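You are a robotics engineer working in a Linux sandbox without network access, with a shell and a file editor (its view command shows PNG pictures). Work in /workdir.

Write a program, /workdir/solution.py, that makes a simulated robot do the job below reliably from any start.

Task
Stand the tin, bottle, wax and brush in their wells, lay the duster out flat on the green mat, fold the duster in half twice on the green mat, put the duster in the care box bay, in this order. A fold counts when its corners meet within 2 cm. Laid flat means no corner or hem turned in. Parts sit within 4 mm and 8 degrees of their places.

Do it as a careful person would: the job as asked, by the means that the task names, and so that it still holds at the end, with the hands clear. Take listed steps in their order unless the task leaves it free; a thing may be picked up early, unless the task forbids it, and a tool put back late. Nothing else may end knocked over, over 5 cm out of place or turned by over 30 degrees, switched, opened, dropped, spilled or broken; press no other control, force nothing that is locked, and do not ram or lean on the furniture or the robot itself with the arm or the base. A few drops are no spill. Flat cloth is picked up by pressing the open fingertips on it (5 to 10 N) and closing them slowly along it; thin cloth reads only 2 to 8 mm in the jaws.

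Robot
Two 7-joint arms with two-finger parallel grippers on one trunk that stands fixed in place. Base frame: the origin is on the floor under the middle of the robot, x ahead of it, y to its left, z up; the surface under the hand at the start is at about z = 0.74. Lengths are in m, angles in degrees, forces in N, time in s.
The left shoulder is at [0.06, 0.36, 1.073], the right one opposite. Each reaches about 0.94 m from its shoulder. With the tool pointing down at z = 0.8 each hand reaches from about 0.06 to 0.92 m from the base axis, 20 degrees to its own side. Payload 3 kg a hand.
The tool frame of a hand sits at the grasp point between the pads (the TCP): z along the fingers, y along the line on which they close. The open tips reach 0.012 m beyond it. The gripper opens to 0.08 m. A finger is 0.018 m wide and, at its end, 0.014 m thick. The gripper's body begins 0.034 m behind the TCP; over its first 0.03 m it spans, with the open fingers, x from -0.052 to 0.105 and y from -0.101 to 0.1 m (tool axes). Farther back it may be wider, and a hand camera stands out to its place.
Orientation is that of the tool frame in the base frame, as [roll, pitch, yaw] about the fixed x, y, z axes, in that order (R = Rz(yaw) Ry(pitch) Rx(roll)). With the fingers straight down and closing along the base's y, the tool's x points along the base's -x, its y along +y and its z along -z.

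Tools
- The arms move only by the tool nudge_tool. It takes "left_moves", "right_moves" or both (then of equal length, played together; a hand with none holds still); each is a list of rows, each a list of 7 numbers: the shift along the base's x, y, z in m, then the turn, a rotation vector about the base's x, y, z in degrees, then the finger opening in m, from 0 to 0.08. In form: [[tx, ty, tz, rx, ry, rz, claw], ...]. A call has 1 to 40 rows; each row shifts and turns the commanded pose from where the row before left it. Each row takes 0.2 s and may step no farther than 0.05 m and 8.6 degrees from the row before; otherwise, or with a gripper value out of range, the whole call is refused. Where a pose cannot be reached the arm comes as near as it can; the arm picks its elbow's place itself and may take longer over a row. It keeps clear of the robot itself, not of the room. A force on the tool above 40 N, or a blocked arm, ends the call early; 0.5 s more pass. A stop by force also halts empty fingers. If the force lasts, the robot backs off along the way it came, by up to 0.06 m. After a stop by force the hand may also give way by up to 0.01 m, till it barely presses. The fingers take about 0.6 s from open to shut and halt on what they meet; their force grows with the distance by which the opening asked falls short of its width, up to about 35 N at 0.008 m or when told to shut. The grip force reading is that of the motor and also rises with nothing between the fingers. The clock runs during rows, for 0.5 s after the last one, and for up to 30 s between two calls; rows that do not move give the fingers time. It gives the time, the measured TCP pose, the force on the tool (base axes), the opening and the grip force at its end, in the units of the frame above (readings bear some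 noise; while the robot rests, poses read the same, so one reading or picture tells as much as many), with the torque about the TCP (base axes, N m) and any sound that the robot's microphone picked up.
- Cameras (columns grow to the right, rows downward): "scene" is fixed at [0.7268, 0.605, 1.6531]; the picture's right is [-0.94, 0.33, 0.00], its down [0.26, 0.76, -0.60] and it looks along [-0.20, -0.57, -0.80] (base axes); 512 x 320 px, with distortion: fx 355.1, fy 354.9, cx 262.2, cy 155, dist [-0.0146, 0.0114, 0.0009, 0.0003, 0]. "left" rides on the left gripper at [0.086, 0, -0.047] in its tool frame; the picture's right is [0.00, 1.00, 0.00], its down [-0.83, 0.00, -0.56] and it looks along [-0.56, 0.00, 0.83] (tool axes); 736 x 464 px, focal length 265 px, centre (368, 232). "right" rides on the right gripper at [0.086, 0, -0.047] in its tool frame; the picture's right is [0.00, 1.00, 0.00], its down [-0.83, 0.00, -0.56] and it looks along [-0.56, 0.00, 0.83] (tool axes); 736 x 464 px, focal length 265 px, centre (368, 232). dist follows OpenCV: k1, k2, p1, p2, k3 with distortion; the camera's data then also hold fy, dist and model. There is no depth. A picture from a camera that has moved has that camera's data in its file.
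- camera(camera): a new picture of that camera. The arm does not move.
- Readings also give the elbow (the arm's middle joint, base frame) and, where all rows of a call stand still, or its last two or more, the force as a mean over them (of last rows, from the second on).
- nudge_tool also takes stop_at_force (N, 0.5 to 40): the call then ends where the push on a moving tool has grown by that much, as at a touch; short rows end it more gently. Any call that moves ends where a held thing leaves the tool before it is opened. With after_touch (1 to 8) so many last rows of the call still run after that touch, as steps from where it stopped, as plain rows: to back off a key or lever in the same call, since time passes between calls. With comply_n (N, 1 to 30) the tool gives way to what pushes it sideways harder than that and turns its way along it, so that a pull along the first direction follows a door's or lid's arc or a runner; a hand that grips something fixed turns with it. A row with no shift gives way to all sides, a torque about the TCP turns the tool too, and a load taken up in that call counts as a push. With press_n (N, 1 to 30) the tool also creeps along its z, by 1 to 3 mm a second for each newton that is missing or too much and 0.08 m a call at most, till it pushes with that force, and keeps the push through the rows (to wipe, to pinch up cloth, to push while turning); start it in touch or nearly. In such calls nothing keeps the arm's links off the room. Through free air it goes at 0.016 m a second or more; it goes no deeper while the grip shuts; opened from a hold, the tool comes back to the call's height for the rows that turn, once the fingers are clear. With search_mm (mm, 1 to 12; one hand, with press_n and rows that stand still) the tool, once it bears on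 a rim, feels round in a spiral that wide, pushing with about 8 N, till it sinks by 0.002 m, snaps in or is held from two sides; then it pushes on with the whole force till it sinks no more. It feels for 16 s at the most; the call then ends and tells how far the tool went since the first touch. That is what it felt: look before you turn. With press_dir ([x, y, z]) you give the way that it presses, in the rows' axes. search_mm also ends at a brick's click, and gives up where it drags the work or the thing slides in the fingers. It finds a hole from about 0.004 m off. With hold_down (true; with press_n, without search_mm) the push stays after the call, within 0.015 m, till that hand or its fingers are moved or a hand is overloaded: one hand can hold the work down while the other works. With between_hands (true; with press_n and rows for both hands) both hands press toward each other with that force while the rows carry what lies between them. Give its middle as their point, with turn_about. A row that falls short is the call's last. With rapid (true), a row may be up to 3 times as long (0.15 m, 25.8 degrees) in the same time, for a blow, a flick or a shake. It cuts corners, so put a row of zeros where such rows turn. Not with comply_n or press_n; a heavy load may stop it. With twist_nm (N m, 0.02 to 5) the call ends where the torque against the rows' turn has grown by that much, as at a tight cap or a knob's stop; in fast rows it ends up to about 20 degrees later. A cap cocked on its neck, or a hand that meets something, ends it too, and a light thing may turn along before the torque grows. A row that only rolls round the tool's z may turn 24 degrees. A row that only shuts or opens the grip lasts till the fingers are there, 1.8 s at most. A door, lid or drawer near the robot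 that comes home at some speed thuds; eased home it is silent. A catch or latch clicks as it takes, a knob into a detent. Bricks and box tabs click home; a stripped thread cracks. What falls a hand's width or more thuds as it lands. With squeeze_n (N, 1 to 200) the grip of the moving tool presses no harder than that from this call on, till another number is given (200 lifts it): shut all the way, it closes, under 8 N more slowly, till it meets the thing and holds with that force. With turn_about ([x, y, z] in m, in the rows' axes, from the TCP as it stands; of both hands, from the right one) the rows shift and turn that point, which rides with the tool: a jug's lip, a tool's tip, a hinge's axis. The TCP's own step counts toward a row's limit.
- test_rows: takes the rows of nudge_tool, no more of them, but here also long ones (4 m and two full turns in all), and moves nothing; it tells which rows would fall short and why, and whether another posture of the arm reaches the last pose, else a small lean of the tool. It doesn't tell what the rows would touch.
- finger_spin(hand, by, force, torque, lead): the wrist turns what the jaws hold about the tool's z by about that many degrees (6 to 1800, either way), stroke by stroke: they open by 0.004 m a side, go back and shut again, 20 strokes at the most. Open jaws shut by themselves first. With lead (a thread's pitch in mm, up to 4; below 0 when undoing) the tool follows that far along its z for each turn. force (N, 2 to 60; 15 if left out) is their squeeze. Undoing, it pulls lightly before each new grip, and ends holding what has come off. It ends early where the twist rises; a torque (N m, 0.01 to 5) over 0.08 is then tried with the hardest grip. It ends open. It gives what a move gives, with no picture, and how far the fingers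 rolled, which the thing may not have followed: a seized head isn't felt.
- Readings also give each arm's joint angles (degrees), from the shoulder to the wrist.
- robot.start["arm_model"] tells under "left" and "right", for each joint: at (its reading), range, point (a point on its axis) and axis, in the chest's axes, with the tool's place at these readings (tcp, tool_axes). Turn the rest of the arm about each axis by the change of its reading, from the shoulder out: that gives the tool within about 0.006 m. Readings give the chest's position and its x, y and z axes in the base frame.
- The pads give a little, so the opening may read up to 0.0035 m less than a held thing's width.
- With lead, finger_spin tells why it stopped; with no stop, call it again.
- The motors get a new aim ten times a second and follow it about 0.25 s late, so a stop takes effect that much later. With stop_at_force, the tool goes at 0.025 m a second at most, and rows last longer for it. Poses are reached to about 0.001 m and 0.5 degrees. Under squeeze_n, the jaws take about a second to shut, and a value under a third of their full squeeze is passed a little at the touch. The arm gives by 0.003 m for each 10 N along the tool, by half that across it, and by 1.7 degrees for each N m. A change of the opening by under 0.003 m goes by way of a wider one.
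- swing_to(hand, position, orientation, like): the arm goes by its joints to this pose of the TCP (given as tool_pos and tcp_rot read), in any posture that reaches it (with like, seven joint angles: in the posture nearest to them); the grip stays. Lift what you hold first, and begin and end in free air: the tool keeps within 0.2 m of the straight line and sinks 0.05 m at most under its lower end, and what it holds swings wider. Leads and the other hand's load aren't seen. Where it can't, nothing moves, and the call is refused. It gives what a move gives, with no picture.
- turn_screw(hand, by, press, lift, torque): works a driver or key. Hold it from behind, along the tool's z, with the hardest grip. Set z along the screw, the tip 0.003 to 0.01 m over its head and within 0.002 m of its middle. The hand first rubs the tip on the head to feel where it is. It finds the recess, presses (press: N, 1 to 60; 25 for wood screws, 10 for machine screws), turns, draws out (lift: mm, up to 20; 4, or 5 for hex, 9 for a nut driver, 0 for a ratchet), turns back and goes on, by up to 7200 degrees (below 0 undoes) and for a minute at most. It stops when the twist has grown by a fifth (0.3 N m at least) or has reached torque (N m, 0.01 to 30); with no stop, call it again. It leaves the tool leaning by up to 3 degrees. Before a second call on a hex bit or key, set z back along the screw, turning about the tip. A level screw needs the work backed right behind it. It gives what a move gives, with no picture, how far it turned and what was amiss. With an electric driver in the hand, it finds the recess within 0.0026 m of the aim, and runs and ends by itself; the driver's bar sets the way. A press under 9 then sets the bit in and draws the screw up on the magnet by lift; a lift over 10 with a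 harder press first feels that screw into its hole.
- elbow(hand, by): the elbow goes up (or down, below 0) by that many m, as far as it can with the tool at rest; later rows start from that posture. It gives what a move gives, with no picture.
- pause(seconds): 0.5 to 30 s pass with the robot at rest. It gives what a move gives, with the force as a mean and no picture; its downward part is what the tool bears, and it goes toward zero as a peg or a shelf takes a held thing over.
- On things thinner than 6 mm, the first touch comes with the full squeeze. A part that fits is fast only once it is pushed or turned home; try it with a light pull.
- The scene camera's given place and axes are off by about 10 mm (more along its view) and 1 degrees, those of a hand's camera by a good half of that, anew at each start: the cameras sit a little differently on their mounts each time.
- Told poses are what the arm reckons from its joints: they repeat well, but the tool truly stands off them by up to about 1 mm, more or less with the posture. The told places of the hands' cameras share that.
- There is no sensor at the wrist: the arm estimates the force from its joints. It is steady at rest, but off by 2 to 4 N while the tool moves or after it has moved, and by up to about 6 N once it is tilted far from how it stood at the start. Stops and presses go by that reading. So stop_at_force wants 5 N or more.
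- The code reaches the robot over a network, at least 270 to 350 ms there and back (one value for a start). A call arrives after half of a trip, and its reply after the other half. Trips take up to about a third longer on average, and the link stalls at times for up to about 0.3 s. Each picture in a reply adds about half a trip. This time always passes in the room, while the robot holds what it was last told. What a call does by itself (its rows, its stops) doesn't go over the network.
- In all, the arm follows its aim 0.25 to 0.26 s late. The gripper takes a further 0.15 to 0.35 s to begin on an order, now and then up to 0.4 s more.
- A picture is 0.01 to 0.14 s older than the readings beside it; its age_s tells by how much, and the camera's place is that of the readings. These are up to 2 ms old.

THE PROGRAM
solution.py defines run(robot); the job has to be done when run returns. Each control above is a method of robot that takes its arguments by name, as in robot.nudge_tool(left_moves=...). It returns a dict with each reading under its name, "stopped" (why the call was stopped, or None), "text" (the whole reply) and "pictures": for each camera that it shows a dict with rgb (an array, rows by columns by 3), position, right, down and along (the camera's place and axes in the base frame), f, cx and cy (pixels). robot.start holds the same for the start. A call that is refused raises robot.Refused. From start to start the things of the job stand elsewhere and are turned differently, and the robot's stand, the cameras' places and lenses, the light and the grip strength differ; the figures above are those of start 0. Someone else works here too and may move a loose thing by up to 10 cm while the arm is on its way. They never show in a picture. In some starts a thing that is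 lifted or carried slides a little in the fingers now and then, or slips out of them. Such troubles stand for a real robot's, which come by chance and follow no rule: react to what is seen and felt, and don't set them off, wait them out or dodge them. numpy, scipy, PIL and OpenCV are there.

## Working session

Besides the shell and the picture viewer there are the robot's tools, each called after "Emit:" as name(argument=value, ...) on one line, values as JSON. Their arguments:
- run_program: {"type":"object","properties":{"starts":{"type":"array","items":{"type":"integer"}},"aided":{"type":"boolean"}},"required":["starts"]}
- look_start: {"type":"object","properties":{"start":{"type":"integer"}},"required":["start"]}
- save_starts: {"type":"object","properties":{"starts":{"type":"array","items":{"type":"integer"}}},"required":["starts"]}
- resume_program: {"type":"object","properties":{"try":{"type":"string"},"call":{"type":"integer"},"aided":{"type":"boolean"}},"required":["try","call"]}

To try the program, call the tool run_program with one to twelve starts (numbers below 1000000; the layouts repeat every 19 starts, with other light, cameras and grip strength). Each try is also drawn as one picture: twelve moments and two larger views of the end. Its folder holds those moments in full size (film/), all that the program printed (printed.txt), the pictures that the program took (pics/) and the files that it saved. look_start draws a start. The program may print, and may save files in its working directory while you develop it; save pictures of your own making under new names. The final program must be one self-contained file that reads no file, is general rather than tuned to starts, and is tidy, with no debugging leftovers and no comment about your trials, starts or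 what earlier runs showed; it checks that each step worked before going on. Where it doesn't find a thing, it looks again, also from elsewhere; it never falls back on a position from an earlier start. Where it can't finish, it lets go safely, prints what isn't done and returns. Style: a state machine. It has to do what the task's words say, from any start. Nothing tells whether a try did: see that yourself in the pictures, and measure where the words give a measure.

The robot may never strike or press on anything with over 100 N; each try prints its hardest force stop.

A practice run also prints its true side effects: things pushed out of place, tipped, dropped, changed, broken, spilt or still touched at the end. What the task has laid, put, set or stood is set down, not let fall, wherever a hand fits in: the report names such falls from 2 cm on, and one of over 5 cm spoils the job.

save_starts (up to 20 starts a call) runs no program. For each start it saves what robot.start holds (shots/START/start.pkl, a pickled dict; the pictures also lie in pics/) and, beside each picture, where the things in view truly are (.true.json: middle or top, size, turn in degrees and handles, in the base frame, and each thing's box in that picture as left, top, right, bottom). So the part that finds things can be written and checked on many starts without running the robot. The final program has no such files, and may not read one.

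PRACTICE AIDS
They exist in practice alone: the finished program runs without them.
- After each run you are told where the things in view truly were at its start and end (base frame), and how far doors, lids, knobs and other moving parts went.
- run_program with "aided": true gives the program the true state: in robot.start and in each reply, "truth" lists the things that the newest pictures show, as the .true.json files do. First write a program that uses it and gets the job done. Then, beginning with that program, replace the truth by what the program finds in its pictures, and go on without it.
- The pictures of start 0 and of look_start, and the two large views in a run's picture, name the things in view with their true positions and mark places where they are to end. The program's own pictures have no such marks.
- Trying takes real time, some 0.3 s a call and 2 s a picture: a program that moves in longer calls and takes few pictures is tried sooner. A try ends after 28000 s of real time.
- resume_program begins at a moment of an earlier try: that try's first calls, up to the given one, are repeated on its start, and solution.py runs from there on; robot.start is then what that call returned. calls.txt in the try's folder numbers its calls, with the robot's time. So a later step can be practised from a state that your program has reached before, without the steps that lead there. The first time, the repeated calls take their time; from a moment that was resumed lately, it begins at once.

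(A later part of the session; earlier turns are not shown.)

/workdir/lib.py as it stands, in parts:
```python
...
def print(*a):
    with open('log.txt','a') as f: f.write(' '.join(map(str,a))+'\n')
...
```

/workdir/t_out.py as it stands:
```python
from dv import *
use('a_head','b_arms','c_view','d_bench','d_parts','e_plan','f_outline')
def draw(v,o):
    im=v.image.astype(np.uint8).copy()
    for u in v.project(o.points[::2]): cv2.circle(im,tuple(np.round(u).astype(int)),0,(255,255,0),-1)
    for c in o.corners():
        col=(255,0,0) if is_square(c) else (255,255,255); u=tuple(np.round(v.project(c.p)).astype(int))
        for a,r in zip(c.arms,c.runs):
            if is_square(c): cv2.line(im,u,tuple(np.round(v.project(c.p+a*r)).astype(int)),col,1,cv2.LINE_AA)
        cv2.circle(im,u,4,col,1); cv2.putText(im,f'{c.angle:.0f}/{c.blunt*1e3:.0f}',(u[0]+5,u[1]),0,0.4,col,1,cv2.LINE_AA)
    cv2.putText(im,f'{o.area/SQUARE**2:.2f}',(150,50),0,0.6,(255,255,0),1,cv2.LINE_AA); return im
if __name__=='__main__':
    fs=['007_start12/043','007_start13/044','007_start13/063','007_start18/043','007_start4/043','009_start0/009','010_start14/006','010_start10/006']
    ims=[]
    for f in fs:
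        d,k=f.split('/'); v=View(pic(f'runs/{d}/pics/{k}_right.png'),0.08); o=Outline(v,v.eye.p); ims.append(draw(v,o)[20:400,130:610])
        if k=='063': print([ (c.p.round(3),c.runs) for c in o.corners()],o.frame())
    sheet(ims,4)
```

```bash
cd /workdir; cat src/c_view.py src/d_bench.py
```

```text
# ------------------------------------------------------------------ pictures

CAMERA_AT = np.array([0.086, 0.0, -0.047])
CAMERA_AXES = np.array([[0.0, 1.0, 0.0], [-0.829, 0.0, -0.559], [-0.559, 0.0, 0.829]])
CAMERA_TILT = 34.0


# Mean and scatter of log(red / green), log(green / blue) and log(green), the table being zero.
COLOURS = {
    "pale": ((0.0, 0.03, 0.1), (0.06, 0.06, 0.4)),
    "black": ((0.0, 0.0, -1.25), (0.09, 0.09, 0.38)),
    "mat": ((-0.61, 0.19, -0.1), (0.07, 0.04, 0.5)),
    "tin": ((-0.38, 0.08, -0.45), (0.11, 0.045, 0.55)),
    "glare": ((-0.19, 0.01, 0.2), (0.045, 0.04, 0.35)),
    "sheen": ((-0.01, -0.04, -0.65), (0.04, 0.04, 0.18)),
    "amber": ((0.41, 0.72, -0.8), (0.06, 0.22, 0.35)),
    "wax": ((0.16, 0.72, -0.1), (0.045, 0.15, 0.5)),
    "beech": ((0.17, 0.25, -0.05), (0.035, 0.055, 0.4)),
    "walnut": ((0.28, 0.22, -0.5), (0.05, 0.1, 0.35)),
    "tan": ((0.23, 0.41, 0.05), (0.03, 0.04, 0.3)),
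}


def eye_pose(target, yaw, tilt, distance):
    """Tool pose whose camera looks at the target, tilted off the vertical towards yaw."""
    R = tool(yaw, tilt - CAMERA_TILT)
    return Pose(np.array(target) - distance * R @ CAMERA_AXES[2] - R @ CAMERA_AT, R)


def box_corners(low, high):
    return np.array(list(itertools.product(*zip(low, high))))


def sample(image, uv):
    """Values of an image at pixel positions of any shape."""
    flat = uv.reshape(-1, uv.shape[-2], 2).astype(np.float32)
    values = cv2.remap(image, flat[..., 0], flat[..., 1], cv2.INTER_LINEAR,
                       borderMode=cv2.BORDER_REPLICATE)
    return values.reshape(uv.shape[:-1] + image.shape[2:])


class View:
    """A picture with its camera; `free` marks the pixels that nothing of the hand hides."""

    def __init__(self, picture, jaw=None, error=np.zeros(6), cast=None):
        self.image = cv2.GaussianBlur(picture["rgb"].astype(np.float32), (0, 0), 0.7)
        self.told = Pose(np.array(picture["position"], float), Rotation.from_matrix(
            np.array([picture[k] for k in ("right", "down", "along")], float).T).as_matrix())
        self.eye = self.corrected(error).eye
        self.focal = np.array([picture["f"], picture.get("fy", picture["f"])])
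        self.centre = np.array([picture["cx"], picture["cy"]]) - 0.5
        self.free = np.zeros(self.image.shape[:2], np.float32)
        self.free[2:-2, 2:-2] = 1
        if jaw is not None:
            self._hide_fingers(jaw)
        self._balance(cast)

    def _balance(self, cast):
        """Take out the camera's colour cast and exposure, by the grey of the table."""
        red, green, blue = cv2.split(np.log(self.image + 4))
        self.colour = cv2.merge([red - green, green - blue, green])
        uv = np.stack(np.meshgrid(np.arange(0.0, red.shape[1], 4),
                                  np.arange(0.0, red.shape[0], 4)), -1)
        x, y, _ = self.on_level(uv, TABLE_Z).transpose(2, 0, 1)
        on_bench = (abs(x - 0.7) < 0.35) & (abs(y) < 0.6) & (self.free[::4, ::4] > 0)
        seen = np.vstack([self.colour[::4, ::4][on_bench], [[0.04, 0.1, 4.9]] * 50])
        if cast is None:
            cast = seen[-1, :2]
            for window in (0.13, 0.08, 0.04):
                near = np.linalg.norm(seen[:, :2] - cast, axis=1) < window
                cast = np.median(np.vstack([seen[near, :2], cast]), 0)
        plain = np.minimum(*[np.linalg.norm(seen[:, :2] - cast - COLOURS[name][0][:2], axis=1)
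                             for name in ("pale", "mat")]) < 0.08
        plain[-50:] = True
        self.cast = cast
        self.colour -= np.float32([*cast, np.median(seen[plain, 2])])
        self._likeness = {}

    def likeness(self, paint):
        """How much each pixel looks like one of the named COLOURS, from 0 to 1."""
        if paint not in self._likeness:
            distance = np.min([cv2.transform(((self.colour - mean) / scatter) ** 2, np.ones((1, 3)))
                               for mean, scatter in np.float32([COLOURS[n] for n in paint.split()])], 0)
            self._likeness[paint] = 1 / (1 + (distance / 6) ** 2)
        return self._likeness[paint]

    def blueness(self):
        """Above zero on the duster, below on the mat, the table and the box."""
        return -self.colour[..., 1] - 0.1 + np.minimum(0, -self.colour[..., 0] - 0.05)

    def _hide_fingers(self, jaw):
        tip = box_corners((-0.012, -0.002, -0.012), (0.011, 0.016, 0.013))
        root = box_corners((-0.013, 0.0, -0.042), (0.013, 0.028, -0.012))
        for side, block in itertools.product((1, -1), (tip, root)):
            local = ((block + [0, jaw / 2, 0]) * [1, side, 1] - CAMERA_AT) @ CAMERA_AXES.T
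            self.hide(placed(self.told, local))

    def hide(self, points):
        uv = np.clip(self.project(points), -2000, 2000).astype(np.int32)
        cv2.fillConvexPoly(self.free, cv2.convexHull(uv), 0)

    def corrected(self, error):
        """The same picture from a camera that is off by a shift and a turn in its own axes."""
        view = copy.copy(self)
        view.eye = Pose(placed(self.told, error[:3]), self.told.R @ turn(error[3:]))
        return view

    def project(self, points):
        local = (points - self.eye.p) @ self.eye.R
        return self.centre + self.focal * local[..., :2] / np.maximum(local[..., 2:], 1e-3)

    def on_level(self, uv, z):
        """The points at height z that these pixels show."""
        rays = np.concatenate([(uv - self.centre) / self.focal, np.ones_like(uv[..., :1])], -1)
        rays = rays @ self.eye.R.T
        return self.eye.p + rays * (z - self.eye.p[2]) / np.minimum(rays[..., 2:], -1e-3)


class Chart:
    """A square grid over a level plane; rows run along x and columns along y."""

    def __init__(self, middle, half, cell):
        self.cell = cell
        self.low = np.array(middle, float) - [half, half, 0]
        self.size = int(round(2 * half / cell)) + 1
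        self.points = self.place(np.stack(np.meshgrid(*[np.arange(self.size)] * 2), -1))

    def place(self, uv):
        uv = np.asarray(uv, float)
        return self.low + self.cell * np.stack([uv[..., 1], uv[..., 0], 0 * uv[..., 0]], -1)

    def draw(self, view, image):
        """The image of a view laid on this grid, and where that view sees the grid."""
        uv = np.clip(view.project(self.points), -10, 2000)
        return sample(image, uv), sample(view.free, uv) > 0.99

    def merge(self, views, image_of):
        """The mean over the views that see each cell."""
        drawn = [self.draw(view, image_of(view)) for view in views]
        count = sum(seen for _, seen in drawn)
        return (sum(image * seen for image, seen in drawn) / np.maximum(count, 1)).astype(np.float32)


# ------------------------------------------------------------------ fitting outlines

# The cue is "ridge" for a thin bright line, else the paint that ends at the edge, if any.
Edges = namedtuple("Edges", "view points tangents cue")


def lines(*ends, gap=0.004):
    """Points and tangents along straight lines, given by their two ends."""
    points, tangents = [], []
    for a, b in np.array(ends, float):
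        count = max(2, int(round(norm(b - a) / gap)))
        points += [a + s * (b - a) for s in (np.arange(count) + 0.7) / (count + 0.4)]
        tangents += [unit(b - a)] * count
    return np.array(points), np.array(tangents)


def rectangle(x, y, half_x, half_y, z, gap=0.004):
    ring = [(x + a * half_x, y + b * half_y, z) for a, b in ((1, 1), (-1, 1), (-1, -1), (1, -1))]
    return lines(*zip(ring, ring[1:] + ring[:1]), gap=gap)


def circle(x, y, radius, z, count=36):
    spokes = np.array([compass(a) for a in np.arange(count) * 360 / count])
    return np.array([x, y, z]) + radius * spokes, np.cross(UP, spokes)


def joined(*curves):
    return tuple(np.concatenate(column) for column in zip(*curves))


def seek_edges(edges, reach):
    """For each outline point: the picture's normal, the way to the edge on it, and a weight."""
    view = edges.view
    uv = view.project(edges.points)
    along = view.project(edges.points + 0.001 * edges.tangents) - uv
    along /= np.maximum(np.linalg.norm(along, axis=1, keepdims=True), 1e-9)
    normal = np.stack([-along[:, 1], along[:, 0]], 1)
    ticks = np.arange(-reach - 2, reach + 2.1, 0.5)
    track = uv[:, None] + ticks[:, None] * normal[:, None]
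    track = np.clip(track, -10, 2000)
    profile = sum(sample(view.image, track + s * along[:, None]) for s in (-1.5, 0, 1.5)) / 3
    if edges.cue == "ridge":
        grey = profile.mean(2)
        response = 2 * (grey[:, 4:-4] - np.maximum(grey[:, :-8], grey[:, 8:]))
    else:
        response = np.linalg.norm(profile[:, 6:-2] - profile[:, 2:-6], axis=2)
    response = response / (profile.mean((1, 2))[:, None] + 20)
    ticks = ticks[4:-4]
    peaks = np.zeros_like(response)
    top = (response[:, 1:-1] >= response[:, :-2]) & (response[:, 1:-1] >= response[:, 2:])
    peaks[:, 1:-1] = top * np.sqrt(np.maximum(response[:, 1:-1], 0))
    favour = np.exp(-0.7 * (ticks / reach) ** 2)
    if edges.cue not in (None, "ridge"):
        alike = sample(view.likeness(edges.cue), track)
        favour = favour * (0.4 + abs(alike[:, 8:] - alike[:, :-8]))
    best = np.clip(np.argmax(peaks * favour, 1), 1, len(ticks) - 2)
    rows = np.arange(len(uv))
    a, b, c = (response[rows, best + k] for k in (-1, 0, 1))
    way = ticks[best] + 0.25 * (c - a) / np.maximum(2 * b - a - c, 1e-6)
    seen = sample(view.free, track).min(1) > 0.99
    weight = np.clip((peaks[rows, best] ** 2 - 0.04) / 0.12, 0, 1) * seen
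    return normal, np.clip(way, -reach, reach), weight, seen


def fit_outline(outline, x, spread, reaches):
    """Least squares fit of outline(x, near), a list of Edges, to the edges in the pictures.

    The outline is the one that shows at the values `near`.  `spread` is the expected error of
    each first guess.  Gives the fitted values and the share of the outline that is on an edge.
    """
    first, x, spread = np.array(x, float), np.array(x, float), np.array(spread, float)

    def pixels(values):
        return np.concatenate([e.view.project(e.points) for e in outline(values, x)])

    for reach in reaches:
        normal, way, weight, seen = joined(*[seek_edges(e, reach) for e in outline(x, x)])
        uv = pixels(x)
        slope = np.stack([((pixels(x + 0.01 * d) - uv) * normal).sum(1) * 100
                          for d in np.diag(spread)], 1)
        slope[~seen] = 0
        step = np.zeros(len(x))
        for scale in np.geomspace(reach / 2, max(0.5, reach / 6), 8):
            w = weight / (1 + ((way - slope @ step) / scale) ** 2) ** 2 / 4
            step = np.linalg.solve((slope.T * w) @ slope + np.eye(len(x)),
                                   (slope.T * w) @ way - (x - first) / spread)
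        x = x + step * spread
    hits = (abs(way - slope @ step) < 1.2) & (weight > 0.2)
    return x, hits.sum() / max(seen.sum(), 20)


# ------------------------------------------------------------------ the mat and the box

MAT_HALF = 0.195
MAT_RULING = np.arange(-0.175, 0.18, 0.05)
MAT_GRID = lines(*[((g, -0.175, 0), (g, 0.175, 0)) for g in MAT_RULING],
                 *[((-0.175, g, 0), (0.175, g, 0)) for g in MAT_RULING], gap=0.0125)
MAT_BORDER = rectangle(0, 0, MAT_HALF, MAT_HALF, 0, gap=0.0125)

# The box's own x points from the bay to the wells; heights count from the table.
BOX_HALF, BOX_WALL = np.array([0.143, 0.12]), 0.006
FLOOR_Z, INSERT_Z, RIM_Z = 0.006, 0.018, 0.026
INSERT_X, WELL_X = 0.063, 0.1002
WELL_Y = {"tin": 0.0805, "bottle": 0.017, "wax": -0.034, "brush": -0.0851}
BAY_MIDDLE = np.array([-0.0375, 0.0, FLOOR_Z])
WELL_RIMS = {"tin": circle(WELL_X, WELL_Y["tin"], 0.0253, INSERT_Z, 72),
             "bottle": circle(WELL_X, WELL_Y["bottle"], 0.0163, INSERT_Z, 48),
             "wax": rectangle(WELL_X, WELL_Y["wax"], 0.0183, 0.0133, INSERT_Z, 0.002),
             "brush": rectangle(WELL_X, WELL_Y["brush"], 0.0303, 0.0133, INSERT_Z, 0.002)}
INSERT_EDGES = joined(*WELL_RIMS.values(),
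                      lines(((INSERT_X, -0.105, INSERT_Z), (INSERT_X, 0.105, INSERT_Z))))
RIM_EDGES = rectangle(0, 0, *BOX_HALF, RIM_Z, gap=0.008)
BENCH_MIDDLE = np.array([0.65, 0.0, TABLE_Z])
MOUNT_SPREAD = [0.004, 0.004, 0.008, 0.6, 0.6, 0.6]


def edges_of(view, pose, curve, cue=None):
    return Edges(view, placed(pose, curve[0]), curve[1] @ pose.R.T, cue)


def box_edges(view, box):
    return [edges_of(view, box, INSERT_EDGES, "tan"), edges_of(view, box, RIM_EDGES)]


def nudged(pose, change, pivot=(0, 0, 0)):
    """A pose shifted and turned about a point of its own, both in the base's axes."""
    R = turn(change[3:]) @ pose.R
    return Pose(placed(pose, pivot) + change[:3] - R @ pivot, R)


def match_plan(chart, layers, plan, turns):
    """Best level pose of a plan, a function from own x and y to weights for each layer."""
    reach = int(0.29 / chart.cell)
    offsets = np.mgrid[-reach:reach + 1, -reach:reach + 1].transpose(1, 2, 0) * chart.cell
    image = cv2.copyMakeBorder(cv2.merge(layers), *[reach] * 4, cv2.BORDER_CONSTANT)
    best = (0.0, None)
    for yaw in turns:
        x, y = (offsets @ turn(yaw * UP)[:2, :2]).transpose(2, 0, 1)
        template = cv2.merge([np.float32(weights) for weights in plan(x, y)])
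        _, score, _, at = cv2.minMaxLoc(cv2.matchTemplate(image, template, cv2.TM_CCORR))
        score /= np.maximum(template, 0).sum()
        if score > best[0]:
            best = (score, level_pose(*chart.place(at)[:2], yaw))
    return best


def find_mat(views):
    chart = Chart(BENCH_MIDDLE, 0.66, 0.006)

    def plan(x, y):
        edge = np.maximum(abs(x), abs(y))
        return [np.where(edge < MAT_HALF, 1, -1) * (edge < MAT_HALF + 0.03)]

    green = chart.merge(views, lambda v: np.maximum(v.likeness("mat"), v.blueness() > 0))
    return match_plan(chart, [green], plan, range(-45, 45, 3))


def find_box(views):
    chart = Chart(BENCH_MIDDLE + INSERT_Z * UP, 0.66, 0.006)

    def plan(x, y):
        edge = np.maximum(abs(x) - BOX_HALF[0], abs(y) - BOX_HALF[1])
        insert = (x > INSERT_X) & (edge < -BOX_WALL)
        around = (edge > 0) & (edge < 0.03)
        return [((edge < 0) & ~insert) - 1.0 * around, 2.0 * insert - ((edge < 0.03) & ~insert)]

    layers = [chart.merge(views, lambda v: v.likeness(name)) for name in ("walnut", "tan")]
    return match_plan(chart, layers, plan, range(-180, 180, 4))


def calibrate(views, mat, box):
    """Fit the places of the mat, the box and each hand's camera on its mount, all together."""

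    def outline(x, _):
        mat, box, edges = level_pose(*x[:3]), level_pose(*x[3:6]), []
        for hand, error in zip(HANDS, x[6:].reshape(2, 6)):
            for view in views[hand]:
                view = view.corrected(error)
                edges += [edges_of(view, mat, MAT_GRID, "ridge"),
                          edges_of(view, mat, MAT_BORDER, "mat"), *box_edges(view, box)]
        return edges

    first = [v for pose in (mat, box) for v in (*pose.p[:2], bearing(pose.R[:, 0]))] + [0] * 12
    x, share = fit_outline(outline, first, [0.01, 0.01, 2] * 2 + MOUNT_SPREAD * 2,
                           (14, 10, 6, 3, 2, 2))
    return level_pose(*x[:3]), level_pose(*x[3:6]), dict(zip(HANDS, x[6:].reshape(2, 6))), share


def fit_box(views, box, spread, reaches):
    def outline(x, _):
        return [edges for view in views for edges in box_edges(view, nudged(box, x))]

    x, share = fit_outline(outline, np.zeros(6), spread, reaches)
    return nudged(box, x), share
```

```bash
cd /workdir; cat tops.py; python3 folds.py '03[5-9]_*,04*' | cut -c1-220; ls runs/039_start17/pics | tail -5; ls runs/038_start17/pics | tail
```

```text
# tops.py run-glob cols scale : the top views of the duster with outlines and true corners
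from t_out import *
import re,time
def shots(d):
    out={}
    with open(d+'/shots.pkl','rb') as f:
        while True:
            try: s=pickle.load(f); out[os.path.basename(s['file'])]=s
            except EOFError: return out
def views(d,tag='outline'):
    E,C,mat,box=pickle.load(open(d+'/cal.dev','rb')); S=shots(d); L=open(d+'/log.txt').read().split('\n')
    for i,l in enumerate(L):
        m=re.search(r'pic (\d+_(left|right)\.png)',l)
        if m and re.match(tag,L[i+1]):
            act=next((x for x in L[i+2:i+5] if x.startswith('ACT')),'')
            yield m[1],View(pic(d+'/pics/'+m[1]),S[m[1]]['jaw'],E[m[2]],C[m[2]]),S[m[1]]['truth'].get('duster'),act,Pose(*mat)
if __name__=='__main__':
    ims=[]; cols=int(sys.argv[2]); sc=float(sys.argv[3]); sel=sys.argv[4] if len(sys.argv)>4 else ':'
    for d in sorted(sum([glob.glob('runs/'+g) for g in sys.argv[1].split(',')],[]),key=lambda s:int(s.split('start')[-1])):
        row=[]
        for name,v,t,act,mat in eval('list(views(d))['+sel+']'):
            try: im=draw(v,Outline(v,mat.p-[0.1,0,0]))
            except Setback: im=v.image.astype(np.uint8)
            for c in (t['own_corners'] if t else []): cv2.drawMarker(im,tuple(np.round(v.project(np.array(c))).astype(int)),(255,0,255),1,6)
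            for x,y in re.findall(r'\[(-?[\d.]+), ?(-?[\d.]+)\]',act): cv2.circle(im,tuple(np.round(v.project(np.array([float(x),float(y),0.745]))).astype(int)),7,(0,0,0),2)
            c=np.round(v.project(mat.p)).astype(int); x0,y0=np.clip(c[0]-165,0,736-330),np.clip(c[1]-140,0,464-290)
            im=im[y0:y0+290,x0:x0+330].copy(); cv2.putText(im,f"{d.split('start')[-1]}/{name[:3]} {act[4:8]} {t['lies_open'] if t else ''}",(4,283),0,0.6,(255,255,0),2,cv2.LINE_AA)
            row.append(cv2.resize(im,None,fx=sc,fy=sc,interpolation=cv2.INTER_AREA))
        ims+=row
    sheet(ims,cols); print(len(ims))
== runs/035_start17 run='025_start17',folds=1,once=1,nostow=1,s=0.44,peak=25,lean=25,endz=0.01,arch=0.045,bias2=0,z1=0,z2=0
  fold2 outl 3D 16 xy 11 [[5, 1, 15], [-2, 6, 1], [-3, -1, 3], [1, -5, 5]] top 19 [4.3]
== runs/036_start17 run='025_start17',folds=1,once=1,nostow=1,s=0.5,peak=55,lean=38,endz=0.03,arch=0.08,bias2=-0.003,z1=0,z2=0
  fold2 outl 3D 22 xy 14 [[9, 0, 19], [-3, 5, 1], [-5, 0, 3], [2, -7, 4]] top 21 [8.5]
== runs/037_start17 run='025_start17',folds=1,once=1
  fold2 outl 3D 15 xy 10 [[9, 2, 13], [1, 4, 1], [0, -2, 3], [0, -3, 5]] top 20 [10.4]
  stow  outl 3D 145 xy 144 [[-55, 63, 13], [-34, 44, 7], [34, -46, 1], [41, -45, 9]] top 55 [8.4]
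== runs/038_start17 run='025_start17',folds=1,once=1,low=0.08,arch=0.055,bias2=-0.002
  fold2 outl 3D 15 xy 11 [[7, 3, 14], [0, 2, 1], [-1, -4, 3], [0, -3, 6]] top 19 [10.3]
  stow  outl 3D 40 xy 39 [[-13, 35, 20], [1, 2, 7], [-1, -3, 9], [2, -2, 12]] top 27 [2.3]
== runs/039_start17 run='025_start17',exp='x3.py',kind='edge',cfg=(0.05,0.008,4.5,8,1.1)
== runs/040_start17 run='025_start17',exp='x3.py',kind='tip',cfg=(0.07,0.024,0.001,0)
== runs/041_start17 run='025_start17',exp='x3.py',kind='edge',cfg=(0.04,0.008,7,6,1.0)
120_right.png
124_right.json
124_right.png
128_left.json
128_left.png
100_right.json
100_right.png
103_right.json
103_right.png
105_right.json
105_right.png
111_scene.json
111_scene.png
118_left.json
118_left.png
```

```bash
cd /workdir; grep -E 'pic|outline|ACT' runs/038_start17/log.txt | cut -c1-80; python3 - <<'E'
from PIL import Image
import glob
fs=['runs/038_start17/pics/105_right.png','runs/038_start17/pics/103_right.png']
ims=[Image.open(f) for f in fs]
print([i.size for i in ims])
W=Image.new('RGB',(1472,928))
W.paste(ims[0].crop((268,130,468,330)).resize((736,736),Image.LANCZOS),(0,0)); W.paste(ims[1],(736,0))
W.crop((0,0,1472,740)).save('v/m.png')
E
```

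```text
#3 pic 086_right.png
outline 0.4971 True [([0.524, -0.284], 90, [0.15, 0.3], 1), ([0.673, -0.279], 89
ACT fold2
#5 pic 088_right.png
#11 pic 096_right.png
#13 pic 098_right.png
#15 pic 100_right.png
#17 pic 103_right.png
outline 0.2567 True [([0.523, -0.288], 93, [0.15, 0.15], 3), ([0.672, -0.282], 9
ACT stow
#19 pic 105_right.png
#24 pic 111_scene.png
#30 pic 118_left.png
outline 0.2719 True [([0.63, 0.101], 93, [0.15, 0.03], 2), ([0.778, 0.114], 91, 
[(736, 464), (736, 464)]
```

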